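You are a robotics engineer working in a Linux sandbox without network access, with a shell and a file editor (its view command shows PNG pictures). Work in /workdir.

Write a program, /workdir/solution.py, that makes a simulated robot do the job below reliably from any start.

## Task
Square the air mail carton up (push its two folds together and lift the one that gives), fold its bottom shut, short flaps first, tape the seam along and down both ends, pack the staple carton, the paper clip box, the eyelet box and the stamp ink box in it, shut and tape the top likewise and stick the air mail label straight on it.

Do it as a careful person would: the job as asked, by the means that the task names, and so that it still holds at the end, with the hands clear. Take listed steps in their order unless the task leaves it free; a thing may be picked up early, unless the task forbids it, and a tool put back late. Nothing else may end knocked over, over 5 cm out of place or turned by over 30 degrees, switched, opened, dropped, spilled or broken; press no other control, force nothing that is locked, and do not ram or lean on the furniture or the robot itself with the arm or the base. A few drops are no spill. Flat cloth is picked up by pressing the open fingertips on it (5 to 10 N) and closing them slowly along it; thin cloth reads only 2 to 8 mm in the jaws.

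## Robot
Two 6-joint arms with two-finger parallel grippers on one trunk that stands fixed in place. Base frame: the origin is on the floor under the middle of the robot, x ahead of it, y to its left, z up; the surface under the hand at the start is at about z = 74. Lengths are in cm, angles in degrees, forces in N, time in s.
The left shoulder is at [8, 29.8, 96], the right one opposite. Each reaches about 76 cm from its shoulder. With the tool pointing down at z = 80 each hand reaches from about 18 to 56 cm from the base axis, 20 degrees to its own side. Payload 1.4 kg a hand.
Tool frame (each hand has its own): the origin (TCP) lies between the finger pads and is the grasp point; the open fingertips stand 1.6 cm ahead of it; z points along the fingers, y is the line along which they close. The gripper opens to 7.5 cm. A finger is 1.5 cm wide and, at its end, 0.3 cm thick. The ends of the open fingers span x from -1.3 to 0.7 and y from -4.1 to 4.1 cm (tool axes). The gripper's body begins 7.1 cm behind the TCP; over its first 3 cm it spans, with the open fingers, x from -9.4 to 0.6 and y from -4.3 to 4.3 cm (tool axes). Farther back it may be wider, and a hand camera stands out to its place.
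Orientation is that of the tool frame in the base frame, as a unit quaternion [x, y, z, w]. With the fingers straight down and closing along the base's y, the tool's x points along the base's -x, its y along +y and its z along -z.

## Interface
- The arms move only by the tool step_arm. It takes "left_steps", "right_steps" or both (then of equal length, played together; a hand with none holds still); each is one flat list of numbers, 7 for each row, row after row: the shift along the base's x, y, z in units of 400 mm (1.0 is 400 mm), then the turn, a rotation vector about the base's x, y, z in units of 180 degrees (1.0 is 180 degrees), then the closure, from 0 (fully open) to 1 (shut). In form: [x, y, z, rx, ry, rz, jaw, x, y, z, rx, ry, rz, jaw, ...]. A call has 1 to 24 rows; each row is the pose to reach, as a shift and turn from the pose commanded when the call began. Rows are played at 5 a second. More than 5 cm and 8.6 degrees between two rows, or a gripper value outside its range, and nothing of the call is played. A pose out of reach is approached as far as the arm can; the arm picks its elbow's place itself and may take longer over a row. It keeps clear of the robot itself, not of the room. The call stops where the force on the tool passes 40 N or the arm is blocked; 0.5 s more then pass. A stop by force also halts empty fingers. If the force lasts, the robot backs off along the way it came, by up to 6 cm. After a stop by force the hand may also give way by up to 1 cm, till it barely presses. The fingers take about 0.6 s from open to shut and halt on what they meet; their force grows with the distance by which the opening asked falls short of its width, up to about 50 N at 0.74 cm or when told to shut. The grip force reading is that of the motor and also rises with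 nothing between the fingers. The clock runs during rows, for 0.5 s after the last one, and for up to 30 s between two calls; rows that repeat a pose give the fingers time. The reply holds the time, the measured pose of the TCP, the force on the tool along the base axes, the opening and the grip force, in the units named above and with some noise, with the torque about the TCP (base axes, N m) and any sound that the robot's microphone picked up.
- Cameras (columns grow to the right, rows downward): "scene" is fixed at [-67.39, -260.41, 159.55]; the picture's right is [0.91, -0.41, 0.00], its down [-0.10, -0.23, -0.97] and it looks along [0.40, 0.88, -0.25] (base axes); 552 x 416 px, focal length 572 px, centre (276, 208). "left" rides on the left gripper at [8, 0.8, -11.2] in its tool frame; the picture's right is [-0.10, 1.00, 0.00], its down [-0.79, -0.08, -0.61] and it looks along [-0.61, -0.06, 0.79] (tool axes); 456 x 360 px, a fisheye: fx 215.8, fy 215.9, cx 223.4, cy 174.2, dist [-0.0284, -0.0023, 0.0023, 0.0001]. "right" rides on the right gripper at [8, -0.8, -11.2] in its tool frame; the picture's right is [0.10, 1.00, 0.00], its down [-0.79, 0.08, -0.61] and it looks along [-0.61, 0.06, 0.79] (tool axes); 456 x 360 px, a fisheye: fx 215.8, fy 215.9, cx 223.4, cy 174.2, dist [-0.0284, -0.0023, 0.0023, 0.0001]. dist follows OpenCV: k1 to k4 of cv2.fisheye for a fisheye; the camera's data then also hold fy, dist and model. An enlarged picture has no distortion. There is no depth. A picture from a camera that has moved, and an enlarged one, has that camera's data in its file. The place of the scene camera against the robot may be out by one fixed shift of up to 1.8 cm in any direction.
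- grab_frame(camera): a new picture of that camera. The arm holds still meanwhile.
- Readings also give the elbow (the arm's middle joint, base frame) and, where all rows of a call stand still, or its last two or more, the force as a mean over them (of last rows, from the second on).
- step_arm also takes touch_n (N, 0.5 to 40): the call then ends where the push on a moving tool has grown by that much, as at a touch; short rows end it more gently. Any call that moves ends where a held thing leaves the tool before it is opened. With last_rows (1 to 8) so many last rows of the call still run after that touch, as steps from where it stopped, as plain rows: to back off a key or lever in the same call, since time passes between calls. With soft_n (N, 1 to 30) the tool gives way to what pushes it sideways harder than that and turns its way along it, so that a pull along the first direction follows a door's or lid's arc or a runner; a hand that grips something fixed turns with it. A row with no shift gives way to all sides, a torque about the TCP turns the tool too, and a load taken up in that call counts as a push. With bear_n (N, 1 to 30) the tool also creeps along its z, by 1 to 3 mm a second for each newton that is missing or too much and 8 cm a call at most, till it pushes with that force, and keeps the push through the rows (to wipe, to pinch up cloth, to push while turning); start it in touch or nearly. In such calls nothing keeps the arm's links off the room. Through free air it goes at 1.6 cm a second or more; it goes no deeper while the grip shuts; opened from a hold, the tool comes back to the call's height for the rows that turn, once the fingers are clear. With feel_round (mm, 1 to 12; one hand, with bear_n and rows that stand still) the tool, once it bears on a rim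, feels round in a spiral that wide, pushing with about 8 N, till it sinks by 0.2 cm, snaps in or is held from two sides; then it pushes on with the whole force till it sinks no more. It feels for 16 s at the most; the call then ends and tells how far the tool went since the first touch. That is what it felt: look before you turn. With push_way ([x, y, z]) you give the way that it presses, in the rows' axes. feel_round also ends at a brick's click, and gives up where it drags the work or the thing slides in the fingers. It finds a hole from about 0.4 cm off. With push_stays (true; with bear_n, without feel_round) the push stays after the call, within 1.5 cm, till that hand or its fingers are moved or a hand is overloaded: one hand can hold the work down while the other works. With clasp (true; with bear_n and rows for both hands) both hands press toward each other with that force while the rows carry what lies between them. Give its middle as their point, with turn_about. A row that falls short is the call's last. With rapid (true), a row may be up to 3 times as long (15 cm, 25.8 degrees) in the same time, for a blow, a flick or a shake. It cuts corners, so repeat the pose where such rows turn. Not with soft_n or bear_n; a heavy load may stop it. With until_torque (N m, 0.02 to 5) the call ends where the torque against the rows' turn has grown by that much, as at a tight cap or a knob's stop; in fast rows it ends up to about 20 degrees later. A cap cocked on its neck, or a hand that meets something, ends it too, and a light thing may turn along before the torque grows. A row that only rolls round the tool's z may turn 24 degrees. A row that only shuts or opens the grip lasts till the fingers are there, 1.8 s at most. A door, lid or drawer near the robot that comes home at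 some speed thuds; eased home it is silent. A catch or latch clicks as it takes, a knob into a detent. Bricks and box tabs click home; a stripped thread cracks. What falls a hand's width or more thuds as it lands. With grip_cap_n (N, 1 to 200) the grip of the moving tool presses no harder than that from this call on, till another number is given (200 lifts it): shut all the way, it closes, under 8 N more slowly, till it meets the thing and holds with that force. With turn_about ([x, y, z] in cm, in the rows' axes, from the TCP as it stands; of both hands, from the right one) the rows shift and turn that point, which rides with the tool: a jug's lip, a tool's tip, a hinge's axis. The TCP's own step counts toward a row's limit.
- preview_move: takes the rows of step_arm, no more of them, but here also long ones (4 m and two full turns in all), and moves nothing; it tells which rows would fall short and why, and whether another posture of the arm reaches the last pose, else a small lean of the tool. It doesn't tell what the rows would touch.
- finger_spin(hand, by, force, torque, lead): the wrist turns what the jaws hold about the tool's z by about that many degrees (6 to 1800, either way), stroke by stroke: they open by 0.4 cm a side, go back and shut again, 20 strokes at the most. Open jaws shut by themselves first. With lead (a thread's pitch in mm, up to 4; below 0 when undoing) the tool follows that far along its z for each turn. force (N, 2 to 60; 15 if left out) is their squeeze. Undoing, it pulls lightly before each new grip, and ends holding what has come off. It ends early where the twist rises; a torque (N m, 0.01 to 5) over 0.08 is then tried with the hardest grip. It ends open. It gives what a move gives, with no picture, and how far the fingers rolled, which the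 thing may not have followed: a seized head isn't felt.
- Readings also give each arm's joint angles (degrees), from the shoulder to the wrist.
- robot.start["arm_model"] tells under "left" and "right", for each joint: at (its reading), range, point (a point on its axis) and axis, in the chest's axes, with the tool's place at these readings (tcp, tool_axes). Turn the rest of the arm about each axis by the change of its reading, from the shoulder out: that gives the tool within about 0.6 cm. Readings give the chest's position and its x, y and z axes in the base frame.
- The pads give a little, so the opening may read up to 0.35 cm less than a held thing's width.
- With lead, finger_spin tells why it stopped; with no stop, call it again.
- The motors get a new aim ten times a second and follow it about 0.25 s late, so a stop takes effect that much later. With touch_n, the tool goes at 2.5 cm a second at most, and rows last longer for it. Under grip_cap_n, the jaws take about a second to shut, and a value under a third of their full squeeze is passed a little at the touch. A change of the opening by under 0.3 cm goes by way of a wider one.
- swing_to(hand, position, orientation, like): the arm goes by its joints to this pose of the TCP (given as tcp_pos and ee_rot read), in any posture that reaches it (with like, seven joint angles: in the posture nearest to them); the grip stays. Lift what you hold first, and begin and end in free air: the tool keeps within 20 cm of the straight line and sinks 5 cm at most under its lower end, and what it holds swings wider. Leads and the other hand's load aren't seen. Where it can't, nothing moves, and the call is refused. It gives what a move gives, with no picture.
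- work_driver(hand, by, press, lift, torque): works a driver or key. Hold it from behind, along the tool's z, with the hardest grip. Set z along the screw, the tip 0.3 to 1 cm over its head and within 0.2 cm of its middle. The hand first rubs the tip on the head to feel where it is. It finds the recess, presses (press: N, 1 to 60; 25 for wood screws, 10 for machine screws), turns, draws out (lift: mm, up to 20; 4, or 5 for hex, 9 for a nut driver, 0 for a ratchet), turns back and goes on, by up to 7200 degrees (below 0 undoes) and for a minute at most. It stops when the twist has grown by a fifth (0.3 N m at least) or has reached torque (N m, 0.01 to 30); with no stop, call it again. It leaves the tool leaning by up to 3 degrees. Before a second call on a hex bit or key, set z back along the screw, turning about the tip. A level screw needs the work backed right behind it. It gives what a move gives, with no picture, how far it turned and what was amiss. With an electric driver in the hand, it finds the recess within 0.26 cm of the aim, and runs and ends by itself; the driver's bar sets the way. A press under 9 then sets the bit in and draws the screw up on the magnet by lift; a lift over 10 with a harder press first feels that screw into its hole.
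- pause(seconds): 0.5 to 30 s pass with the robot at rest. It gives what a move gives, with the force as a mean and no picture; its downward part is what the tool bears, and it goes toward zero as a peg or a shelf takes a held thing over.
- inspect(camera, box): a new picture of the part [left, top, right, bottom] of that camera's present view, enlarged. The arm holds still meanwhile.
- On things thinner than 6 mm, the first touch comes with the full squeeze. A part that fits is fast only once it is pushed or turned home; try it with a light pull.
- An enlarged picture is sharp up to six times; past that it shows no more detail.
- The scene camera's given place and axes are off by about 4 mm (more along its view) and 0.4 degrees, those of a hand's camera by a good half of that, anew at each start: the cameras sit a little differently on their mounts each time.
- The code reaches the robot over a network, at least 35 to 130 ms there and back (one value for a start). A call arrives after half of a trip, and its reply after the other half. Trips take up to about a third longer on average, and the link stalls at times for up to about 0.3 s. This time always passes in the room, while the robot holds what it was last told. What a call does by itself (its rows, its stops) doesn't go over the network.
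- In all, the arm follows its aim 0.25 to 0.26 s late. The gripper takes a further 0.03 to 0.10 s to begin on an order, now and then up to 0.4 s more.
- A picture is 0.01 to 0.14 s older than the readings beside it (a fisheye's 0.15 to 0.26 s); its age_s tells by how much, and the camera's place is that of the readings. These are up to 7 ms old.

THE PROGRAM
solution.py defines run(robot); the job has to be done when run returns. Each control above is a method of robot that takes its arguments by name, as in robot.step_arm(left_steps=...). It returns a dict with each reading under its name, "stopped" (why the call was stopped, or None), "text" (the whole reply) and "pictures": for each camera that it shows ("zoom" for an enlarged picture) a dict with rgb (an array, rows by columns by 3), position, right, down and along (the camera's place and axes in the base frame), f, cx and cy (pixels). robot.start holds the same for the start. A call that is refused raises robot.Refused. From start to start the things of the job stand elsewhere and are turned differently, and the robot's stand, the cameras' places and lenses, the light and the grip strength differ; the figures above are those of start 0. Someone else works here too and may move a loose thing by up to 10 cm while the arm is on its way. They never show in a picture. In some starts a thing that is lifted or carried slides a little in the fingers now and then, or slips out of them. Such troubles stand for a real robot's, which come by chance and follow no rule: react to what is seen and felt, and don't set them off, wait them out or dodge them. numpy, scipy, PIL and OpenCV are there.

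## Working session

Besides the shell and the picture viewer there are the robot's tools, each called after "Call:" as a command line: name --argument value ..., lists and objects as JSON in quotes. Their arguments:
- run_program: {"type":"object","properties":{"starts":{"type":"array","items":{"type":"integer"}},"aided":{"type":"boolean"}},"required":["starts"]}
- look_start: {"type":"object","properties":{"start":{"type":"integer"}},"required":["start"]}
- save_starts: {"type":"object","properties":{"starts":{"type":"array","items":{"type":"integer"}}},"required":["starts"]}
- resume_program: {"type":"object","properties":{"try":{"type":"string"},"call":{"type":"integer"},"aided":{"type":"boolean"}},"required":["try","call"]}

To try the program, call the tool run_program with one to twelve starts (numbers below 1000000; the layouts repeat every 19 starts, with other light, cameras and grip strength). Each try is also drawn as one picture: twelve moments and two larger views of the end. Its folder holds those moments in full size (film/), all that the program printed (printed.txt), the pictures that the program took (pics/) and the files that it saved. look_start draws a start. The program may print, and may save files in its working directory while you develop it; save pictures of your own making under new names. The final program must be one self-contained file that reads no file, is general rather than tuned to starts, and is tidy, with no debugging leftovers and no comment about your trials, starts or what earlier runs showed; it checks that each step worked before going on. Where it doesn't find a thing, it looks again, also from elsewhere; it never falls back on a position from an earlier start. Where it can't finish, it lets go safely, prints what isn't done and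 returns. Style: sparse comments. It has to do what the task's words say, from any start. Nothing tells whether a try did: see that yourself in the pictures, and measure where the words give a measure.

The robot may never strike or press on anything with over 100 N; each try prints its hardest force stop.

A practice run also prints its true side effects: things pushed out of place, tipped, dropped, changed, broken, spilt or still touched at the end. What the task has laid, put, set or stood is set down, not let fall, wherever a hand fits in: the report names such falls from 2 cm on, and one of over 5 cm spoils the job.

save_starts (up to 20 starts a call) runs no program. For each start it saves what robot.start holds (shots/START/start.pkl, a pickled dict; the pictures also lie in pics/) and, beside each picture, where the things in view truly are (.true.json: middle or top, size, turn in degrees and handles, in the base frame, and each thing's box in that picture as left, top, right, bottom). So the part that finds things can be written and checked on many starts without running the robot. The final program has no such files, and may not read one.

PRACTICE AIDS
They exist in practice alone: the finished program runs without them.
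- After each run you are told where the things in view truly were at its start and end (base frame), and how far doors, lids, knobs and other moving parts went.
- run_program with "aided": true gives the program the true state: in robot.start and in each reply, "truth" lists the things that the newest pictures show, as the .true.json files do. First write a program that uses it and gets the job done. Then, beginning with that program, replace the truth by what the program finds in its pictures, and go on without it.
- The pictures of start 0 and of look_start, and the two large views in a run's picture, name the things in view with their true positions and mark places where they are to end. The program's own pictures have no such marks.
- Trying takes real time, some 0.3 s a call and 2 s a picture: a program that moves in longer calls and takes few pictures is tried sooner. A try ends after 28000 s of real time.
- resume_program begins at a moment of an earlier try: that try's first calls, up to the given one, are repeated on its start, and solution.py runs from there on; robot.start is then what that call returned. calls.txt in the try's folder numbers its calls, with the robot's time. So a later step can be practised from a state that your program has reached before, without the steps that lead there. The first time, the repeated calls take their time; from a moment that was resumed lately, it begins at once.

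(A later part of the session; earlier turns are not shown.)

Call:
run_program --starts '[221,222,212,213,215,218,220,223]' --aided true

```text
start 221: the program ran to its end; ended at 84 s after 64 calls; force stops 0; side effects: none; picture: runs/067_start221/film.png
truly, at the start (base frame, cm): staple carton middle [25.3, 45.2, 75.5], turned 171.0 degrees; air mail carton inside top [35.5, 12.0, 81.3], turned -90.0 degrees; paper clip box middle [31.0, 32.6, 75.2], turned -9.0 degrees; eyelet box middle [39.8, 26.4, 75.4], turned 95.0 degrees; stamp ink box middle [58.0, 14.7, 75.7], turned -166.0 degrees; air mail label middle [53.5, -40.0, 81.5], turned -90.0 degrees; air mail carton back bottom flap middle [31.4, -2.0, 75.1], turned to 0.0 degrees (shut 90.0, open 0.0); air mail carton right bottom flap middle [31.8, -5.5, 74.4], turned to -0.0 degrees (shut 90.0, open 0.0); air mail carton back wall middle [40.0, -2.0, 75.1], turned to 178.0 degrees (shut 90.0, open 0.0); air mail carton left bottom flap middle [31.8, 15.5, 74.8], turned to 0.0 degrees (shut 90.0, open 0.0); air mail carton front bottom flap middle [31.4, 12.0, 74.2], turned to 0.0 degrees (shut 90.0, open 0.0); air mail carton right wall middle [40.0, -5.5, 74.4], turned to 2.0 degrees (shut 90.0, open 0.0); air mail carton left wall middle [40.0, 15.5, 74.8], turned to 2.0 degrees (shut 90.0, open 0.0); air mail carton back top flap middle [48.6, -2.0, 75.1], turned to 0.0 degrees (shut 90.0, open 0.0); air mail carton right top flap middle [48.2, -5.5, 74.4], turned to -0.0 degrees (shut 90.0, open 0.0); air mail carton left top flap middle [48.2, 15.5, 74.8], turned to 0.0 degrees (shut 90.0, open 0.0)
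truly, at the end (base frame, cm): staple carton middle [25.3, 45.2, 75.5], turned 171.0 degrees; air mail carton inside top [35.5, 12.0, 81.3], turned -90.0 degrees; paper clip box middle [31.0, 32.6, 75.2], turned -9.0 degrees; eyelet box middle [39.8, 26.4, 75.4], turned 95.0 degrees; stamp ink box middle [58.0, 14.7, 75.7], turned -166.0 degrees; air mail label middle [55.4, -40.7, 81.6], turned -125.0 degrees; blue tape gun middle [33.0, -43.2, 76.9], turned 55.0 degrees; label feeder middle [56.1, -40.0, 77.7], turned -90.0 degrees; air mail carton left bottom flap middle [31.8, 15.5, 74.8], turned to 0.0 degrees (shut 90.0, open 0.0); air mail carton left wall middle [40.0, 15.5, 74.8], turned to 2.0 degrees (shut 90.0, open 0.0); air mail carton front bottom flap middle [31.4, 12.0, 74.2], turned to 0.0 degrees (shut 90.0, open 0.0); air mail carton left top flap middle [48.2, 15.5, 74.8], turned to 0.0 degrees (shut 90.0, open 0.0); air mail carton front top flap middle [48.6, 12.0, 74.2], turned to 0.0 degrees (shut 90.0, open 0.0); air mail carton right wall middle [40.0, -5.5, 74.4], turned to 2.0 degrees (shut 90.0, open 0.0); air mail carton right top flap middle [48.2, -5.5, 74.4], turned to -0.0 degrees (shut 90.0, open 0.0); air mail carton right bottom flap middle [31.8, -5.5, 74.4], turned to -0.0 degrees (shut 90.0, open 0.0)
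truly, parts that move: air mail carton back bottom flap turns from 90 (shut) to 0 (open) degrees: 0 at the start, 0 to 0 on the way, 0 at the end; air mail carton right bottom flap turns from 90 (shut) to 0 (open) degrees: -0 at the start, -0 to -0 on the way, -0 at the end; air mail carton back wall turns from 90 (shut) to 0 (open) degrees: 178 at the start, 178 to 178 on the way, 178 at the end; air mail carton left bottom flap turns from 90 (shut) to 0 (open) degrees: 0 at the start, 0 to 0 on the way, 0 at the end; air mail carton front bottom flap turns from 90 (shut) to 0 (open) degrees: 0 at the start, 0 to 0 on the way, 0 at the end; air mail carton right wall turns from 90 (shut) to 0 (open) degrees: 2 at the start, 2 to 2 on the way, 2 at the end; air mail carton left wall turns from 90 (shut) to 0 (open) degrees: 2 at the start, 2 to 2 on the way, 2 at the end; air mail carton back top flap turns from 90 (shut) to 0 (open) degrees: 0 at the start, 0 to 0 on the way, 0 at the end

start 222: the program ran to its end; ended at 82 s after 64 calls; force stops 0; side effects: ac label is still touched; picture: runs/067_start222/film.png
truly, at the start (base frame, cm): staple carton middle [24.4, 31.7, 75.5], turned 136.0 degrees; air mail carton inside top [34.6, 13.9, 81.3], turned -129.0 degrees; paper clip box middle [43.9, 41.5, 75.2], turned 27.0 degrees; eyelet box middle [41.8, 29.4, 75.4], turned -91.0 degrees; stamp ink box middle [54.7, 22.1, 75.7], turned 177.0 degrees; air mail label middle [56.9, -44.9, 81.5], turned -74.0 degrees; air mail carton back wall middle [29.2, 0.2, 75.1], turned to 178.0 degrees (shut 90.0, open 0.0); air mail carton right wall middle [26.9, -2.5, 74.4], turned to 2.0 degrees (shut 90.0, open 0.0); air mail carton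 back bottom flap middle [22.5, 5.7, 75.1], turned to 0.0 degrees (shut 90.0, open 0.0); air mail carton back top flap middle [35.8, -5.3, 75.1], turned to 0.0 degrees (shut 90.0, open 0.0); air mail carton right top flap middle [33.3, -7.7, 74.4], turned to -0.0 degrees (shut 90.0, open 0.0); air mail carton front bottom flap middle [31.4, 16.5, 74.2], turned to 0.0 degrees (shut 90.0, open 0.0); air mail carton left wall middle [40.3, 13.7, 74.8], turned to 2.0 degrees (shut 90.0, open 0.0); air mail carton front top flap middle [44.7, 5.5, 74.2], turned to 0.0 degrees (shut 90.0, open 0.0); air mail carton left bottom flap middle [33.9, 19.0, 74.8], turned to 0.0 degrees (shut 90.0, open 0.0); air mail carton left top flap middle [46.6, 8.5, 74.8], turned to 0.0 degrees (shut 90.0, open 0.0)
truly, at the end (base frame, cm): staple carton middle [24.4, 31.7, 75.5], turned 136.0 degrees; air mail carton inside top [34.6, 13.9, 81.3], turned -129.0 degrees; paper clip box middle [43.9, 41.5, 75.2], turned 27.0 degrees; eyelet box middle [41.8, 29.4, 75.4], turned -91.0 degrees; stamp ink box middle [54.7, 22.1, 75.7], turned 177.0 degrees; air mail label middle [51.5, -46.2, 90.6], turned -74.0 degrees; label feeder middle [59.4, -44.2, 77.7], turned -74.0 degrees; blue tape gun middle [34.7, -42.8, 76.9], turned 49.0 degrees; air mail carton left bottom flap middle [33.9, 19.0, 74.8], turned to 0.0 degrees (shut 90.0, open 0.0); air mail carton front bottom flap middle [31.4, 16.5, 74.2], turned to 0.0 degrees (shut 90.0, open 0.0); air mail carton left wall middle [40.3, 13.7, 74.8], turned to 2.0 degrees (shut 90.0, open 0.0); air mail carton back bottom flap middle [22.5, 5.7, 75.1], turned to 0.0 degrees (shut 90.0, open 0.0); air mail carton left top flap middle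 [46.6, 8.5, 74.8], turned to 0.0 degrees (shut 90.0, open 0.0); air mail carton front top flap middle [44.7, 5.5, 74.2], turned to 0.0 degrees (shut 90.0, open 0.0); air mail carton back wall middle [29.2, 0.2, 75.1], turned to 178.0 degrees (shut 90.0, open 0.0)
truly, parts that move: air mail carton back wall turns from 90 (shut) to 0 (open) degrees: 178 at the start, 178 to 178 on the way, 178 at the end; air mail carton right wall turns from 90 (shut) to 0 (open) degrees: 2 at the start, 2 to 2 on the way, 2 at the end; air mail carton back bottom flap turns from 90 (shut) to 0 (open) degrees: 0 at the start, 0 to 0 on the way, 0 at the end; air mail carton back top flap turns from 90 (shut) to 0 (open) degrees: 0 at the start, 0 to 0 on the way, 0 at the end; air mail carton right top flap turns from 90 (shut) to 0 (open) degrees: -0 at the start, -0 to -0 on the way, -0 at the end; air mail carton front bottom flap turns from 90 (shut) to 0 (open) degrees: 0 at the start, 0 to 0 on the way, 0 at the end; air mail carton left wall turns from 90 (shut) to 0 (open) degrees: 2 at the start, 2 to 2 on the way, 2 at the end; air mail carton front top flap turns from 90 (shut) to 0 (open) degrees: 0 at the start, 0 to 0 on the way, 0 at the end

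start 212: the program ran to its end; ended at 81 s after 64 calls; force stops 0; side effects: ac label is still touched; picture: runs/067_start212/film.png
truly, at the start (base frame, cm): staple carton middle [55.9, 44.6, 75.5], turned -71.0 degrees; air mail carton inside top [51.3, 5.8, 81.3], turned -138.0 degrees; paper clip box middle [34.8, 41.2, 75.2], turned -31.0 degrees; eyelet box middle [31.6, 26.9, 75.4], turned 94.0 degrees; stamp ink box middle [63.4, 28.2, 75.7], turned -180.0 degrees; air mail label middle [58.5, -50.0, 81.5], turned -90.0 degrees; air mail carton right bottom flap middle [35.7, -3.0, 74.4], turned to -0.0 degrees (shut 90.0, open 0.0); air mail carton back bottom flap middle [38.1, -0.4, 75.1], turned to 0.0 degrees (shut 90.0, open 0.0); air mail carton right wall middle [41.2, -9.2, 74.4], turned to 2.0 degrees (shut 90.0, open 0.0); air mail carton back wall middle [43.8, -6.9, 75.1], turned to 178.0 degrees (shut 90.0, open 0.0); air mail carton left bottom flap middle [51.4, 10.9, 74.8], turned to 0.0 degrees (shut 90.0, open 0.0); air mail carton front bottom flap middle [48.5, 8.9, 74.2], turned to 0.0 degrees (shut 90.0, open 0.0); air mail carton right top flap middle [46.7, -15.3, 74.4], turned to -0.0 degrees (shut 90.0, open 0.0); air mail carton back top flap middle [49.6, -13.3, 75.1], turned to 0.0 degrees (shut 90.0, open 0.0); air mail carton left wall middle [56.9, 4.8, 74.8], turned to 2.0 degrees (shut 90.0, open 0.0); air mail carton front top flap middle [60.0, -4.0, 74.2], turned to 0.0 degrees (shut 90.0, open 0.0)
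truly, at the end (base frame, cm): staple carton middle [55.9, 44.6, 75.5], turned -71.0 degrees; air mail carton inside top [51.3, 5.8, 81.3], turned -138.0 degrees; paper clip box middle [34.8, 41.2, 75.2], turned -31.0 degrees; eyelet box middle [31.6, 26.9, 75.4], turned 94.0 degrees; stamp ink box middle [63.4, 28.2, 75.7], turned -180.0 degrees; air mail label middle [52.8, -49.9, 90.6], turned -90.0 degrees; label feeder middle [61.1, -50.0, 77.7], turned -90.0 degrees; blue tape gun middle [35.7, -43.1, 76.9], turned 49.0 degrees; air mail carton right top flap middle [46.7, -15.3, 74.4], turned to -0.0 degrees (shut 90.0, open 0.0); air mail carton back top flap middle [49.6, -13.3, 75.1], turned to 0.0 degrees (shut 90.0, open 0.0); air mail carton left bottom flap middle [51.4, 10.9, 74.8], turned to 0.0 degrees (shut 90.0, open 0.0); air mail carton front bottom flap middle [48.5, 8.9, 74.2], turned to 0.0 degrees (shut 90.0, open 0.0); air mail carton back bottom flap middle [38.1, -0.4, 75.1], turned to 0.0 degrees (shut 90.0, open 0.0)
truly, parts that move: air mail carton right bottom flap turns from 90 (shut) to 0 (open) degrees: -0 at the start, -0 to -0 on the way, -0 at the end; air mail carton back bottom flap turns from 90 (shut) to 0 (open) degrees: 0 at the start, 0 to 0 on the way, 0 at the end; air mail carton right wall turns from 90 (shut) to 0 (open) degrees: 2 at the start, 2 to 2 on the way, 2 at the end; air mail carton back wall turns from 90 (shut) to 0 (open) degrees: 178 at the start, 178 to 178 on the way, 178 at the end; air mail carton left bottom flap turns from 90 (shut) to 0 (open) degrees: 0 at the start, 0 to 0 on the way, 0 at the end; air mail carton front bottom flap turns from 90 (shut) to 0 (open) degrees: 0 at the start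, 0 to 0 on the way, 0 at the end; air mail carton right top flap turns from 90 (shut) to 0 (open) degrees: -0 at the start, -0 to -0 on the way, -0 at the end; air mail carton back top flap turns from 90 (shut) to 0 (open) degrees: 0 at the start, 0 to 0 on the way, 0 at the end

start 213: the program ran to its end; ended at 89 s after 64 calls; force stops 0; side effects: ac label is still touched; picture: runs/067_start213/film.png
truly, at the start (base frame, cm): staple carton middle [28.8, 49.4, 75.5], turned -51.0 degrees; air mail carton inside top [35.5, 17.0, 81.3], turned -90.0 degrees; paper clip box middle [38.0, 52.9, 75.2], turned 113.0 degrees; eyelet box middle [51.8, 34.5, 75.4], turned 41.0 degrees; stamp ink box middle [52.1, 46.6, 75.7], turned -137.0 degrees; air mail label middle [53.5, -35.0, 81.5], turned -90.0 degrees; air mail carton back bottom flap middle [31.4, 3.0, 75.1], turned to 0.0 degrees (shut 90.0, open 0.0); air mail carton right bottom flap middle [31.8, -0.5, 74.4], turned to -0.0 degrees (shut 90.0, open 0.0); air mail carton back wall middle [40.0, 3.0, 75.1], turned to 178.0 degrees (shut 90.0, open 0.0); air mail carton right wall middle [40.0, -0.5, 74.4], turned to 2.0 degrees (shut 90.0, open 0.0); air mail carton front bottom flap middle [31.4, 17.0, 74.2], turned to 0.0 degrees (shut 90.0, open 0.0); air mail carton left bottom flap middle [31.8, 20.5, 74.8], turned to 0.0 degrees (shut 90.0, open 0.0); air mail carton left wall middle [40.0, 20.5, 74.8], turned to 2.0 degrees (shut 90.0, open 0.0); air mail carton back top flap middle [48.6, 3.0, 75.1], turned to 0.0 degrees (shut 90.0, open 0.0); air mail carton front top flap middle [48.6, 17.0, 74.2], turned to 0.0 degrees (shut 90.0, open 0.0); air mail carton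 left top flap middle [48.2, 20.5, 74.8], turned to 0.0 degrees (shut 90.0, open 0.0)
truly, at the end (base frame, cm): staple carton middle [28.8, 49.4, 75.5], turned -51.0 degrees; air mail carton inside top [35.5, 17.0, 81.3], turned -90.0 degrees; paper clip box middle [38.0, 52.9, 75.2], turned 113.0 degrees; eyelet box middle [51.8, 34.5, 75.4], turned 41.0 degrees; stamp ink box middle [52.1, 46.6, 75.7], turned -137.0 degrees; air mail label middle [48.0, -35.0, 90.1], turned -89.0 degrees; blue tape gun middle [33.4, -40.9, 76.9], turned 67.0 degrees; label feeder middle [56.1, -35.0, 77.7], turned -90.0 degrees; air mail carton left bottom flap middle [31.8, 20.5, 74.8], turned to 0.0 degrees (shut 90.0, open 0.0); air mail carton left wall middle [40.0, 20.5, 74.8], turned to 2.0 degrees (shut 90.0, open 0.0); air mail carton front bottom flap middle [31.4, 17.0, 74.2], turned to 0.0 degrees (shut 90.0, open 0.0); air mail carton left top flap middle [48.2, 20.5, 74.8], turned to 0.0 degrees (shut 90.0, open 0.0); air mail carton front top flap middle [48.6, 17.0, 74.2], turned to 0.0 degrees (shut 90.0, open 0.0); air mail carton right wall middle [40.0, -0.5, 74.4], turned to 2.0 degrees (shut 90.0, open 0.0); air mail carton right top flap middle [48.2, -0.5, 74.4], turned to -0.0 degrees (shut 90.0, open 0.0); air mail carton back bottom flap middle [31.4, 3.0, 75.1], turned to 0.0 degrees (shut 90.0, open 0.0)
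truly, parts that move: air mail carton back bottom flap turns from 90 (shut) to 0 (open) degrees: 0 at the start, 0 to 0 on the way, 0 at the end; air mail carton right bottom flap turns from 90 (shut) to 0 (open) degrees: -0 at the start, -0 to -0 on the way, -0 at the end; air mail carton back wall turns from 90 (shut) to 0 (open) degrees: 178 at the start, 178 to 178 on the way, 178 at the end; air mail carton right wall turns from 90 (shut) to 0 (open) degrees: 2 at the start, 2 to 2 on the way, 2 at the end; air mail carton front bottom flap turns from 90 (shut) to 0 (open) degrees: 0 at the start, 0 to 0 on the way, 0 at the end; air mail carton left bottom flap turns from 90 (shut) to 0 (open) degrees: 0 at the start, 0 to 0 on the way, 0 at the end; air mail carton left wall turns from 90 (shut) to 0 (open) degrees: 2 at the start, 2 to 2 on the way, 2 at the end; air mail carton back top flap turns from 90 (shut) to 0 (open) degrees: 0 at the start, 0 to 0 on the way, 0 at the end

start 215: the program ran to its end; ended at 87 s after 70 calls; force stops 0; side effects: ac label is still touched; picture: runs/067_start215/film.png
truly, at the start (base frame, cm): air mail carton middle [32.2, 3.7, 74.2], turned -94.0 degrees; staple carton middle [33.9, 25.0, 75.5], turned 38.0 degrees; air mail carton inside top [27.7, 4.1, 81.3], turned -94.0 degrees; paper clip box middle [60.2, 35.9, 75.2], turned -121.0 degrees; eyelet box middle [28.7, 34.5, 75.4], turned 102.0 degrees; stamp ink box middle [46.0, 52.0, 75.7], turned -17.0 degrees; air mail label middle [57.0, -41.1, 81.5], turned -102.0 degrees; air mail carton back wall middle [31.1, -10.2, 75.1], turned to 178.0 degrees (shut 90.0, open 0.0); air mail carton back bottom flap middle [22.5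, -9.6, 75.1], turned to 0.0 degrees (shut 90.0, open 0.0); air mail carton front bottom flap middle [23.6, 4.4, 74.2], turned to 0.0 degrees (shut 90.0, open 0.0); air mail carton left bottom flap middle [24.2, 7.8, 74.8], turned to 0.0 degrees (shut 90.0, open 0.0); air mail carton left wall middle [32.4, 7.2, 74.8], turned to 2.0 degrees (shut 90.0, open 0.0); air mail carton right bottom flap middle [22.7, -13.1, 74.4], turned to -0.0 degrees (shut 90.0, open 0.0); air mail carton right wall middle [30.9, -13.8, 74.4], turned to 2.0 degrees (shut 90.0, open 0.0); air mail carton back top flap middle [39.8, -10.9, 75.1], turned to 0.0 degrees (shut 90.0, open 0.0); air mail carton front top flap middle [40.8, 3.1, 74.2], turned to 0.0 degrees (shut 90.0, open 0.0)
truly, at the end (base frame, cm): air mail carton middle [32.2, 3.7, 74.2], turned -94.0 degrees; staple carton middle [33.9, 25.0, 75.5], turned 38.0 degrees; air mail carton inside top [27.7, 4.1, 81.3], turned -94.0 degrees; eyelet box middle [28.7, 34.5, 75.4], turned 102.0 degrees; stamp ink box middle [46.0, 52.0, 75.7], turned -17.0 degrees; air mail label middle [50.6, -39.8, 90.7], turned -102.0 degrees; label feeder middle [59.5, -41.7, 77.7], turned -102.0 degrees; blue tape gun middle [33.4, -42.8, 76.9], turned 42.0 degrees; air mail carton right top flap middle [39.1, -14.3, 74.4], turned to -0.0 degrees (shut 90.0, open 0.0); air mail carton back top flap middle [39.8, -10.9, 75.1], turned to 0.0 degrees (shut 90.0, open 0.0); air mail carton right wall middle [30.9, -13.8, 74.4], turned to 2.0 degrees (shut 90.0, open 0.0); air mail carton left bottom flap middle [24.2, 7.8, 74.8], turned to 0.0 degrees (shut 90.0, open 0.0); air mail carton left wall middle [32.4, 7.2, 74.8], turned to 2.0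 degrees (shut 90.0, open 0.0); air mail carton back wall middle [31.1, -10.2, 75.1], turned to 178.0 degrees (shut 90.0, open 0.0); air mail carton left top flap middle [40.7, 6.6, 74.8], turned to 0.0 degrees (shut 90.0, open 0.0); air mail carton front bottom flap middle [23.6, 4.4, 74.2], turned to 0.0 degrees (shut 90.0, open 0.0)
truly, parts that move: air mail carton back wall turns from 90 (shut) to 0 (open) degrees: 178 at the start, 178 to 178 on the way, 178 at the end; air mail carton back bottom flap turns from 90 (shut) to 0 (open) degrees: 0 at the start, 0 to 0 on the way, 0 at the end; air mail carton front bottom flap turns from 90 (shut) to 0 (open) degrees: 0 at the start, 0 to 0 on the way, 0 at the end; air mail carton left bottom flap turns from 90 (shut) to 0 (open) degrees: 0 at the start, 0 to 0 on the way, 0 at the end; air mail carton left wall turns from 90 (shut) to 0 (open) degrees: 2 at the start, 2 to 2 on the way, 2 at the end; air mail carton right bottom flap turns from 90 (shut) to 0 (open) degrees: -0 at the start, -0 to -0 on the way, -0 at the end; air mail carton right wall turns from 90 (shut) to 0 (open) degrees: 2 at the start, 2 to 2 on the way, 2 at the end; air mail carton back top flap turns from 90 (shut) to 0 (open) degrees: 0 at the start, 0 to 0 on the way, 0 at the end

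start 218: the program ran to its end; ended at 87 s after 64 calls; force stops 0; side effects: ac label is still touched; picture: runs/067_start218/film.png
truly, at the start (base frame, cm): air mail carton middle [47.9, 2.1, 74.2], turned -77.0 degrees; staple carton middle [45.9, 19.0, 75.5], turned 29.0 degrees; air mail carton inside top [43.5, 1.1, 81.3], turned -77.0 degrees; paper clip box middle [61.3, 25.3, 75.2], turned -172.0 degrees; eyelet box middle [73.9, 23.0, 75.4], turned 3.0 degrees; stamp ink box middle [49.0, 47.8, 75.7], turned 71.0 degrees; air mail label middle [76.5, -45.4, 81.5], turned -125.0 degrees; air mail carton front bottom flap middle [39.5, 0.1, 74.2], turned to 0.0 degrees (shut 90.0, open 0.0); air mail carton left bottom flap middle [39.0, 3.6, 74.8], turned to 0.0 degrees (shut 90.0, open 0.0); air mail carton back bottom flap middle [42.8, -13.5, 75.1], turned to 0.0 degrees (shut 90.0, open 0.0); air mail carton left wall middle [47.1, 5.5, 74.8], turned to 2.0 degrees (shut 90.0, open 0.0); air mail carton right bottom flap middle [43.9, -16.8, 74.4], turned to -0.0 degrees (shut 90.0, open 0.0); air mail carton left top flap middle [55.1, 7.5, 74.8], turned to 0.0 degrees (shut 90.0, open 0.0); air mail carton back wall middle [51.1, -11.5, 75.1], turned to 178.0 degrees (shut 90.0, open 0.0); air mail carton right wall middle [52.0, -14.9, 74.4], turned to 2.0 degrees (shut 90.0, open 0.0); air mail carton back top flap middle [59.5, -9.5, 75.1], turned to 0.0 degrees (shut 90.0, open 0.0)
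truly, at the end (base frame, cm): air mail carton middle [47.9, 2.1, 74.2], turned -77.0 degrees; staple carton middle [45.9, 19.0, 75.5], turned 29.0 degrees; air mail carton inside top [43.5, 1.1, 81.3], turned -77.0 degrees; paper clip box middle [61.3, 25.3, 75.2], turned -172.0 degrees; stamp ink box middle [49.0, 47.8, 75.7], turned 71.0 degrees; air mail label middle [71.7, -42.5, 90.2], turned -125.0 degrees; label feeder middle [78.6, -46.8, 77.7], turned -125.0 degrees; air mail carton right top flap middle [60.0, -13.0, 74.4], turned to -0.0 degrees (shut 90.0, open 0.0); air mail carton right wall middle [52.0, -14.9, 74.4], turned to 2.0 degrees (shut 90.0, open 0.0); blue tape gun middle [34.2, -42.5, 76.9], turned 43.0 degrees; air mail carton back top flap middle [59.5, -9.5, 75.1], turned to 0.0 degrees (shut 90.0, open 0.0); air mail carton back wall middle [51.1, -11.5, 75.1], turned to 178.0 degrees (shut 90.0, open 0.0); leaflet middle [84.0, -6.6, 87.3], turned -70.0 degrees; air mail carton right bottom flap middle [43.9, -16.8, 74.4], turned to -0.0 degrees (shut 90.0, open 0.0); air mail carton back bottom flap middle [42.8, -13.5, 75.1], turned to 0.0 degrees (shut 90.0, open 0.0); air mail carton left bottom flap middle [39.0, 3.6, 74.8], turned to 0.0 degrees (shut 90.0, open 0.0)
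truly, parts that move: air mail carton front bottom flap turns from 90 (shut) to 0 (open) degrees: 0 at the start, 0 to 0 on the way, 0 at the end; air mail carton left bottom flap turns from 90 (shut) to 0 (open) degrees: 0 at the start, 0 to 0 on the way, 0 at the end; air mail carton back bottom flap turns from 90 (shut) to 0 (open) degrees: 0 at the start, 0 to 0 on the way, 0 at the end; air mail carton left wall turns from 90 (shut) to 0 (open) degrees: 2 at the start, 2 to 2 on the way, 2 at the end; air mail carton right bottom flap turns from 90 (shut) to 0 (open) degrees: -0 at the start, -0 to -0 on the way, -0 at the end; air mail carton left top flap turns from 90 (shut) to 0 (open) degrees: 0 at the start, 0 to 0 on the way, 0 at the end; air mail carton back wall turns from 90 (shut) to 0 (open) degrees: 178 at the start, 178 to 178 on the way, 178 at the end; air mail carton right wall turns from 90 (shut) to 0 (open) degrees: 2 at the start, 2 to 2 on the way, 2 at the end

start 220: the program ran to its end; ended at 87 s after 68 calls; force stops 0; side effects: ac label is still touched; picture: runs/067_start220/film.png
truly, at the start (base frame, cm): air mail carton middle [30.0, 2.0, 74.2], turned -90.0 degrees; staple carton middle [47.4, 2.3, 75.5], turned -126.0 degrees; air mail carton inside top [25.5, 2.0, 81.3], turned -90.0 degrees; paper clip box middle [47.0, 25.0, 75.2], turned -135.0 degrees; eyelet box middle [40.4, 40.7, 75.4], turned -15.0 degrees; stamp ink box middle [51.2, 14.0, 75.7], turned 94.0 degrees; air mail label middle [43.5, -50.0, 81.5], turned -90.0 degrees; air mail carton back wall middle [30.0, -12.0, 75.1], turned to 178.0 degrees (shut 90.0, open 0.0); air mail carton left top flap middle [38.2, 5.5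, 74.8], turned to 0.0 degrees (shut 90.0, open 0.0); air mail carton left wall middle [30.0, 5.5, 74.8], turned to 2.0 degrees (shut 90.0, open 0.0); air mail carton right wall middle [30.0, -15.5, 74.4], turned to 2.0 degrees (shut 90.0, open 0.0); air mail carton back top flap middle [38.6, -12.0, 75.1], turned to 0.0 degrees (shut 90.0, open 0.0); air mail carton back bottom flap middle [21.4, -12.0, 75.1], turned to 0.0 degrees (shut 90.0, open 0.0); air mail carton right top flap middle [38.2, -15.5, 74.4], turned to -0.0 degrees (shut 90.0, open 0.0); air mail carton front top flap middle [38.6, 2.0, 74.2], turned to 0.0 degrees (shut 90.0, open 0.0); air mail carton left bottom flap middle [21.8, 5.5, 74.8], turned to 0.0 degrees (shut 90.0, open 0.0)
truly, at the end (base frame, cm): air mail carton middle [30.0, 2.0, 74.2], turned -90.0 degrees; staple carton middle [47.4, 2.3, 75.5], turned -126.0 degrees; air mail carton inside top [25.5, 2.0, 81.3], turned -90.0 degrees; paper clip box middle [47.0, 25.0, 75.2], turned -135.0 degrees; eyelet box middle [40.4, 40.7, 75.4], turned -15.0 degrees; stamp ink box middle [51.2, 14.0, 75.7], turned 94.0 degrees; air mail label middle [37.7, -49.6, 90.8], turned -90.0 degrees; blue tape gun middle [29.5, -42.6, 76.9], turned 43.0 degrees; label feeder middle [46.1, -50.0, 77.7], turned -90.0 degrees; air mail carton right wall middle [30.0, -15.5, 74.4], turned to 2.0 degrees (shut 90.0, open 0.0); air mail carton right top flap middle [38.2, -15.5, 74.4], turned to -0.0 degrees (shut 90.0, open 0.0); air mail carton left wall middle [30.0, 5.5, 74.8], turned to 2.0 degrees (shut 90.0, open 0.0); air mail carton left top flap middle [38.2, 5.5, 74.8], turned to 0.0 degrees (shut 90.0, open 0.0); air mail carton left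 bottom flap middle [21.8, 5.5, 74.8], turned to 0.0 degrees (shut 90.0, open 0.0); air mail carton back wall middle [30.0, -12.0, 75.1], turned to 178.0 degrees (shut 90.0, open 0.0); air mail carton back top flap middle [38.6, -12.0, 75.1], turned to 0.0 degrees (shut 90.0, open 0.0)
truly, parts that move: air mail carton back wall turns from 90 (shut) to 0 (open) degrees: 178 at the start, 178 to 178 on the way, 178 at the end; air mail carton left top flap turns from 90 (shut) to 0 (open) degrees: 0 at the start, 0 to 0 on the way, 0 at the end; air mail carton left wall turns from 90 (shut) to 0 (open) degrees: 2 at the start, 2 to 2 on the way, 2 at the end; air mail carton right wall turns from 90 (shut) to 0 (open) degrees: 2 at the start, 2 to 2 on the way, 2 at the end; air mail carton back top flap turns from 90 (shut) to 0 (open) degrees: 0 at the start, 0 to 0 on the way, 0 at the end; air mail carton back bottom flap turns from 90 (shut) to 0 (open) degrees: 0 at the start, 0 to 0 on the way, 0 at the end; air mail carton right top flap turns from 90 (shut) to 0 (open) degrees: -0 at the start, -0 to -0 on the way, -0 at the end; air mail carton front top flap turns from 90 (shut) to 0 (open) degrees: 0 at the start, 0 to 0 on the way, 0 at the end

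start 223: the program ran to its end; ended at 82 s after 64 calls; force stops 0; side effects: ac label is still touched; picture: runs/067_start223/film.png
truly, at the start (base frame, cm): air mail carton middle [40.5, 12.9, 74.2], turned 9.0 degrees; staple carton middle [40.3, 33.8, 75.5], turned 138.0 degrees; air mail carton inside top [41.2, 8.5, 81.3], turned 9.0 degrees; paper clip box middle [47.9, 49.9, 75.2], turned -19.0 degrees; eyelet box middle [57.3, 40.4, 75.4], turned 151.0 degrees; stamp ink box middle [68.6, 34.4, 75.7], turned -130.0 degrees; air mail label middle [69.7, -32.7, 81.5], turned -111.0 degrees; air mail carton left bottom flap middle [38.3, 4.2, 74.8], turned to 0.0 degrees (shut 90.0, open 0.0); air mail carton front bottom flap middle [41.8, 4.4, 74.2], turned to 0.0 degrees (shut 90.0, open 0.0); air mail carton left wall middle [37.0, 12.4, 74.8], turned to 2.0 degrees (shut 90.0, open 0.0); air mail carton left top flap middle [35.7, 20.5, 74.8], turned to 0.0 degrees (shut 90.0, open 0.0); air mail carton front top flap middle [39.1, 21.5, 74.2], turned to 0.0 degrees (shut 90.0, open 0.0); air mail carton back bottom flap middle [55.6, 6.6, 75.1], turned to 0.0 degrees (shut 90.0, open 0.0); blue tape gun middle [47.0, -25.4, 76.9], turned 3.0 degrees; air mail carton back wall middle [54.3, 15.1, 75.1], turned to 178.0 degrees (shut 90.0, open 0.0); air mail carton right bottom flap middle [59.1, 7.5, 74.4], turned to -0.0 degrees (shut 90.0, open 0.0)
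truly, at the end (base frame, cm): air mail carton middle [40.5, 12.9, 74.2], turned 9.0 degrees; staple carton middle [40.3, 33.8, 75.5], turned 138.0 degrees; air mail carton inside top [41.2, 8.5, 81.3], turned 9.0 degrees; paper clip box middle [47.9, 49.9, 75.2], turned -19.0 degrees; eyelet box middle [57.3, 40.4, 75.4], turned 151.0 degrees; stamp ink box middle [68.6, 34.4, 75.7], turned -130.0 degrees; air mail label middle [64.0, -30.8, 90.2], turned -111.0 degrees; label feeder middle [72.1, -33.7, 77.7], turned -111.0 degrees; air mail carton left top flap middle [35.7, 20.5, 74.8], turned to 0.0 degrees (shut 90.0, open 0.0); air mail carton front top flap middle [39.1, 21.5, 74.2], turned to 0.0 degrees (shut 90.0, open 0.0); blue tape gun middle [35.3, -43.2, 76.9], turned 49.0 degrees; air mail carton left wall middle [37.0, 12.4, 74.8], turned to 2.0 degrees (shut 90.0, open 0.0); air mail carton back top flap middle [52.9, 23.6, 75.1], turned to 0.0 degrees (shut 90.0, open 0.0); leaflet middle [80.7, 3.9, 87.3], turned -87.0 degrees; air mail carton back bottom flap middle [55.6, 6.6, 75.1], turned to 0.0 degrees (shut 90.0, open 0.0); air mail carton back wall middle [54.3, 15.1, 75.1], turned to 178.0 degrees (shut 90.0, open 0.0)
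truly, parts that move: air mail carton left bottom flap turns from 90 (shut) to 0 (open) degrees: 0 at the start, 0 to 0 on the way, 0 at the end; air mail carton front bottom flap turns from 90 (shut) to 0 (open) degrees: 0 at the start, 0 to 0 on the way, 0 at the end; air mail carton left wall turns from 90 (shut) to 0 (open) degrees: 2 at the start, 2 to 2 on the way, 2 at the end; air mail carton left top flap turns from 90 (shut) to 0 (open) degrees: 0 at the start, 0 to 0 on the way, 0 at the end; air mail carton front top flap turns from 90 (shut) to 0 (open) degrees: 0 at the start, 0 to 0 on the way, 0 at the end; air mail carton back bottom flap turns from 90 (shut) to 0 (open) degrees: 0 at the start, 0 to 0 on the way, 0 at the end; air mail carton back wall turns from 90 (shut) to 0 (open) degrees: 178 at the start, 178 to 178 on the way, 178 at the end; air mail carton right bottom flap turns from 90 (shut) to 0 (open) degrees: -0 at the start, -0 to -0 on the way, -0 at the end
```

```bash
cd /workdir && for s in 221 222 212 220; do echo "== $s"; grep -E "GRIP|LABEL ERR|LAB |STOP" runs/067_start$s/log.txt | cut -c1-230; done; for s in 213 215 218 223; do echo "== $s"; grep -E "GRIP|LABEL ERR|LAB (in|g6)|STOP" runs/067_start$s/log.txt | cut -c1-230; done
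python3 - <<'E'
import cv2,glob,numpy as np
rows=[]
for s in (221,222):
    d='runs/067_start%d/'%s
    rows.append(np.hstack([cv2.resize(cv2.imread(f),(360,270)) for f in sorted(glob.glob(d+'s_*.png'))[:4]]))
    rows.append(np.hstack([cv2.resize(cv2.imread(f)[40:190,130:330],(360,270),interpolation=cv2.INTER_CUBIC) for f in sorted(glob.glob(d+'h_*.png'))[:4]]))
cv2.imwrite('pics/m.png',np.vstack(rows))
E
```

```text
== 221
GRIP pitch 40 skew 0 roll camL opening 7.09
LABEL ERR in label frame (-0.22 -0.41 -0.00) margins [35, 32, 43, 36, 43] q (-27 25 132 -24 111 71) flaws (-0.2 -0.6 -0.0 -0.7 1.3 -0.2 -0.0 0.1 0.3 0.0 -0.0 0.0 -0.2 -0.4 -0.0 0.1 0.0)
   LAB hover tip(-8.76 -0.39 5.08) want(-8.69 -0.42 5.22) label (0.0 0.0 0.0) y0 t0 feeder (2.6 0.0 -3.8) y0 t0 w7.08 g0 F(0 1 0)
   LAB in tip(-3.52 -0.66 1.34) want(-3.57 -0.66 1.22) label (0.0 0.0 0.0) y0 t0 feeder (2.6 0.0 -3.8) y0 t0 w7.08 g0 F(-1 -0 0)
   LAB g0 tip(-3.50 -0.66 1.33) want(-3.57 -0.66 1.22) label (0.0 0.0 0.0) y0 t0 feeder (2.6 0.0 -3.8) y0 t0 w6.08 g0 F(-1 0 0)
   LAB g1 tip(-3.52 -0.66 1.28) want(-3.57 -0.66 1.22) label (0.0 0.0 0.0) y0 t0 feeder (2.6 0.0 -3.8) y0 t0 w5.08 g0 F(-1 0 1)
   LAB g2 tip(-3.78 -0.66 0.88) want(-3.57 -0.66 1.22) label (0.0 0.0 0.0) y0 t0 feeder (2.6 0.0 -3.8) y0 t0 w4.08 g0 F(-1 0 0)
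   LAB g3 tip(-4.03 -0.65 0.56) want(-3.57 -0.66 1.22) label (0.0 0.0 0.1) y0 t0 feeder (2.6 0.0 -3.8) y0 t0 w3.08 g0 F(-2 -0 0)
   LAB g4 tip(-4.37 -0.64 0.17) want(-3.57 -0.66 1.22) label (0.0 0.0 0.1) y0 t0 feeder (2.6 0.0 -3.8) y0 t0 w2.00 g1 F(-2 0 0)
   LAB g5 tip(-4.69 -0.63 -0.17) want(-3.57 -0.66 1.22) label (0.0 0.0 0.1) y0 t0 feeder (2.6 0.0 -3.8) y0 t0 w1.00 g1 F(-3 -0 1)
   LAB g6 tip(-2.75 -0.83 2.18) want(-3.57 -0.66 1.22) label (1.9 -0.7 0.1) y-35 t1 feeder (2.6 0.0 -3.8) y0 t0 w0.00 g43 F(-3 -0 3)
   LAB off0 tip(-7.16 -0.75 1.91) want(-7.07 -0.72 2.02) label (1.9 -0.7 0.1) y-35 t1 feeder (2.6 0.0 -3.8) y0 t0 w0.00 g42 F(2 0 -1)
   LAB off1 tip(-8.65 -0.72 12.15) want(-8.57 -0.75 12.22) label (1.9 -0.7 0.1) y-35 t1 feeder (2.6 0.0 -3.8) y0 t0 w0.00 g43 F(-0 0 -0)
== 222
GRIP pitch 20 skew 0 roll camL opening 4.8
LABEL ERR in label frame (-0.01 -0.41 -0.00) margins [25, 25, 30, 27, 25] q (-38 48 114 -40 140 64) flaws (-0.4 0.5 -0.3 -1.1 2.5 0.2 -0.0 0.2 0.4 -0.1 -0.4 0.2 0.1 -0.2 -0.2 0.0 -0.1)
   LAB hover tip(-8.97 -0.50 4.60) want(-8.82 -0.49 4.65) label (0.0 0.0 0.0) y0 t0 feeder (2.6 -0.0 -3.8) y0 t0 w4.77 g0 F(-1 -0 0)
   LAB in tip(-3.60 -0.70 0.77) want(-3.70 -0.63 0.65) label (0.0 0.0 0.0) y0 t0 feeder (2.6 -0.0 -3.8) y0 t0 w4.77 g0 F(-1 1 0)
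   LAB g0 tip(-3.56 -0.82 0.84) want(-3.70 -0.63 0.65) label (0.0 0.0 0.0) y0 t0 feeder (2.6 -0.0 -3.8) y0 t0 w4.06 g0 F(-1 0 1)
   LAB g1 tip(-3.55 -0.79 0.76) want(-3.70 -0.63 0.65) label (0.0 0.0 0.0) y0 t0 feeder (2.6 -0.0 -3.8) y0 t0 w3.39 g0 F(-1 0 1)
   LAB g2 tip(-3.54 -0.79 0.76) want(-3.70 -0.63 0.65) label (0.0 0.0 0.0) y0 t0 feeder (2.6 -0.0 -3.8) y0 t0 w2.78 g0 F(-1 -0 0)
   LAB g3 tip(-3.63 -0.80 0.69) want(-3.70 -0.63 0.65) label (0.0 0.0 0.1) y0 t0 feeder (2.6 -0.0 -3.8) y0 t0 w2.08 g0 F(-2 -0 0)
   LAB g4 tip(-3.68 -0.80 0.63) want(-3.70 -0.63 0.65) label (0.0 0.0 0.2) y0 t0 feeder (2.6 -0.0 -3.8) y0 t0 w1.38 g0 F(-1 -0 1)
   LAB g5 tip(-3.55 -0.77 0.72) want(-3.70 -0.63 0.65) label (0.0 0.0 0.4) y0 t0 feeder (2.6 -0.0 -3.8) y0 t0 w0.77 g0 F(-1 0 1)
   LAB g6 tip(-3.57 -0.78 0.81) want(-3.70 -0.63 0.65) label (0.1 -0.0 0.7) y0 t0 feeder (2.6 -0.0 -3.8) y0 t0 w0.03 g51 F(-1 -0 1)
   LAB off0 tip(-7.05 -0.55 1.24) want(-7.20 -0.66 1.45) label (-3.3 0.5 0.9) y0 t6 feeder (2.6 -0.0 -3.8) y0 t0 w0.03 g50 F(1 -0 -1)
   LAB off1 tip(-8.57 -0.80 11.53) want(-8.70 -0.67 11.65) label (-5.5 0.2 9.1) y0 t35 feeder (2.6 -0.0 -3.8) y0 t0 w0.03 g50 F(-0 -0 -1)
== 212
GRIP pitch 20 skew 0 roll camL opening 4.8
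LABEL ERR in label frame (-0.68 -0.34 -0.00) margins [39, 33, 37, 35, 39] q (-39 47 119 -51 126 75) flaws (-0.2 -0.3 0.3 3.9 -0.5 -0.9 -0.1 -0.2 0.1 0.1 -0.2 -0.1 0.1 -0.2 -0.1 0.0 0.1)
   LAB hover tip(-9.21 -0.63 4.65) want(-9.14 -0.55 4.65) label (0.0 0.0 0.0) y0 t0 feeder (2.6 0.0 -3.8) y0 t0 w4.78 g0 F(1 -1 0)
   LAB in tip(-4.19 -0.48 0.88) want(-4.36 -0.55 0.65) label (0.0 0.0 0.0) y0 t0 feeder (2.6 0.0 -3.8) y0 t0 w4.78 g0 F(-1 -0 1)
   LAB g0 tip(-4.16 -0.53 0.86) want(-4.36 -0.55 0.65) label (0.0 0.0 0.0) y0 t0 feeder (2.6 0.0 -3.8) y0 t0 w4.08 g0 F(-1 1 1)
   LAB g1 tip(-4.16 -0.57 0.86) want(-4.36 -0.55 0.65) label (0.0 0.0 0.0) y0 t0 feeder (2.6 0.0 -3.8) y0 t0 w3.38 g0 F(-1 1 0)
   LAB g2 tip(-4.23 -0.55 0.73) want(-4.36 -0.55 0.65) label (0.0 0.0 0.1) y0 t0 feeder (2.6 0.0 -3.8) y0 t0 w2.78 g0 F(-2 1 1)
   LAB g3 tip(-4.34 -0.49 0.37) want(-4.36 -0.55 0.65) label (0.0 0.0 0.1) y0 t0 feeder (2.6 0.0 -3.8) y0 t0 w2.09 g0 F(-1 1 1)
   LAB g4 tip(-4.34 -0.49 0.37) want(-4.36 -0.55 0.65) label (0.0 0.0 0.2) y0 t0 feeder (2.6 0.0 -3.8) y0 t0 w1.39 g0 F(-0 0 0)
   LAB g5 tip(-4.34 -0.48 0.37) want(-4.36 -0.55 0.65) label (0.0 0.0 0.4) y0 t0 feeder (2.6 0.0 -3.8) y0 t0 w0.77 g0 F(-1 -0 0)
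   LAB g6 tip(-4.22 -0.50 0.61) want(-4.36 -0.55 0.65) label (0.1 0.0 0.7) y0 t0 feeder (2.6 0.0 -3.8) y0 t0 w0.02 g52 F(-1 0 1)
   LAB off0 tip(-7.80 -0.47 1.22) want(-7.86 -0.57 1.45) label (-3.4 0.3 1.0) y0 t8 feeder (2.6 0.0 -3.8) y0 t0 w0.02 g52 F(3 -0 -2)
   LAB off1 tip(-9.42 -0.63 11.45) want(-9.36 -0.58 11.65) label (-5.7 0.1 9.2) y0 t36 feeder (2.6 0.0 -3.8) y0 t0 w0.02 g52 F(-0 1 -2)
== 220
GRIP pitch 30 skew 0 roll camL opening 6.0
LABEL ERR in label frame (-0.06 -0.61 -0.00) margins [30, 29, 34, 30, 31] q (-54 27 141 -35 133 57) flaws (-0.4 -0.1 -0.2 -3.6 0.0 0.1 -0.1 0.2 0.3 -0.1 0.3 -0.3 -0.3 0.1 0.1 -0.1 0.1)
   LAB hover tip(-8.97 -0.81 4.92) want(-8.87 -0.81 4.95) label (0.0 0.0 0.0) y0 t0 feeder (2.6 0.0 -3.8) y0 t0 w5.97 g0 F(-1 0 1)
   LAB in tip(-3.67 -0.73 0.93) want(-3.61 -0.71 0.95) label (0.0 0.0 0.0) y0 t0 feeder (2.6 0.0 -3.8) y0 t0 w5.97 g0 F(-2 0 1)
   LAB g0 tip(-3.60 -0.72 0.94) want(-3.61 -0.71 0.95) label (0.0 0.0 0.0) y0 t0 feeder (2.6 0.0 -3.8) y0 t0 w5.19 g0 F(-1 0 1)
   LAB g1 tip(-3.58 -0.77 0.98) want(-3.61 -0.71 0.95) label (0.0 0.0 0.0) y0 t0 feeder (2.6 0.0 -3.8) y0 t0 w4.29 g0 F(-1 0 1)
   LAB g2 tip(-3.53 -0.80 0.96) want(-3.61 -0.71 0.95) label (0.0 0.0 0.2) y0 t0 feeder (2.6 0.0 -3.8) y0 t0 w3.39 g0 F(-1 1 1)
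   LAB g3 tip(-3.52 -0.80 0.97) want(-3.61 -0.71 0.95) label (0.0 0.0 0.4) y0 t0 feeder (2.6 0.0 -3.8) y0 t0 w2.58 g0 F(-1 1 0)
   LAB g4 tip(-3.52 -0.81 0.97) want(-3.61 -0.71 0.95) label (0.1 0.0 0.7) y0 t0 feeder (2.6 0.0 -3.8) y0 t0 w1.68 g0 F(-1 1 1)
   LAB g5 tip(-3.51 -0.81 0.97) want(-3.61 -0.71 0.95) label (0.2 0.0 0.9) y0 t0 feeder (2.6 0.0 -3.8) y0 t0 w0.75 g0 F(-1 1 1)
   LAB g6 tip(-3.59 -0.81 0.84) want(-3.61 -0.71 0.95) label (0.2 0.0 1.0) y0 t0 feeder (2.6 0.0 -3.8) y0 t0 w0.03 g59 F(-1 1 1)
   LAB off0 tip(-7.14 -0.61 1.69) want(-7.11 -0.61 1.75) label (-3.2 0.4 1.4) y0 t12 feeder (2.6 0.0 -3.8) y0 t0 w0.03 g60 F(2 -1 -1)
   LAB off1 tip(-8.70 -0.65 11.85) want(-8.61 -0.57 11.95) label (-5.8 0.4 9.3) y0 t43 feeder (2.6 0.0 -3.8) y0 t0 w0.03 g59 F(1 0 -1)
== 213
GRIP pitch 40 skew 0 roll camL opening 7.09
LABEL ERR in label frame (-0.11 -0.60 -0.00) margins [29, 27, 38, 31, 38] q (-19 23 137 -28 105 77) flaws (0.3 -0.1 -0.1 1.2 -0.6 2.8 0.1 -0.2 0.2 -0.0 -0.1 0.1 -0.2 -0.0 -0.1 0.1 0.0)
   LAB in tip(-3.38 -0.82 1.22) want(-3.46 -0.86 1.22) label (0.0 0.0 0.0) y0 t0 feeder (2.6 0.0 -3.8) y0 t0 w7.10 g0 F(-1 -0 1)
   LAB g6 tip(-3.24 -0.83 1.56) want(-3.46 -0.86 1.22) label (1.2 0.0 1.2) y0 t0 feeder (2.6 0.0 -3.8) y0 t0 w0.04 g6 F(-2 -0 2)
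== 215
GRIP pitch 49 skew 15 roll camL opening 7.5
LABEL ERR in label frame (0.09 -0.55 -0.00) margins [42, 42, 39, 40, 40] q (-25 31 114 -2 108 79) flaws (-0.0 0.1 0.5 2.3 1.1 -1.0 -0.0 -0.3 0.4 -0.1 -0.4 0.1 -0.1 -0.1 -0.2 0.3 0.1)
   LAB in tip(-3.02 -0.66 1.57) want(-3.01 -0.78 1.43) label (0.0 0.0 0.0) y0 t0 feeder (2.6 -0.1 -3.8) y0 t0 w7.48 g0 F(-2 1 0)
   LAB g6 tip(-2.86 -0.66 1.47) want(-3.01 -0.78 1.43) label (0.5 -0.1 1.6) y0 t3 feeder (2.6 -0.1 -3.8) y0 t0 w0.03 g58 F(-1 -0 1)
== 218
GRIP pitch 20 skew 0 roll camL opening 4.8
LABEL ERR in label frame (0.45 -0.22 -0.00) margins [18, 18, 19, 18, 18] q (-9 64 81 -33 67 99) flaws (-0.1 0.3 -0.1 -2.8 0.0 -3.0 -0.0 0.0 0.3 -0.1 0.0 0.1 -0.0 -0.4 0.0 0.2 0.1)
   LAB in tip(-3.23 -0.55 0.87) want(-3.23 -0.53 0.65) label (0.0 0.0 0.0) y0 t0 feeder (2.6 -0.0 -3.8) y0 t0 w4.78 g0 F(-3 0 1)
   LAB g6 tip(-3.19 -0.56 0.73) want(-3.23 -0.53 0.65) label (0.1 0.1 0.7) y0 t0 feeder (2.6 -0.0 -3.8) y0 t0 w0.03 g54 F(-3 1 1)
== 223
GRIP pitch 30 skew 0 roll camL opening 6.0
LABEL ERR in label frame (-0.04 0.08 -0.00) margins [15, 15, 17, 15, 15] q (1 46 106 -30 71 101) flaws (-0.4 -0.1 0.1 1.3 1.0 1.7 0.0 0.1 0.2 -0.2 -0.3 -0.1 0.1 0.1 -0.0 -0.1 0.0)
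   LAB in tip(-3.58 -0.13 1.07) want(-3.58 -0.08 0.95) label (0.0 0.0 0.0) y0 t0 feeder (2.6 -0.1 -3.8) y0 t0 w5.98 g0 F(-2 0 1)
   LAB g6 tip(-3.44 -0.15 1.05) want(-3.58 -0.08 0.95) label (0.2 -0.0 1.0) y0 t0 feeder (2.6 -0.1 -3.8) y0 t0 w0.03 g59 F(-3 0 1)
```

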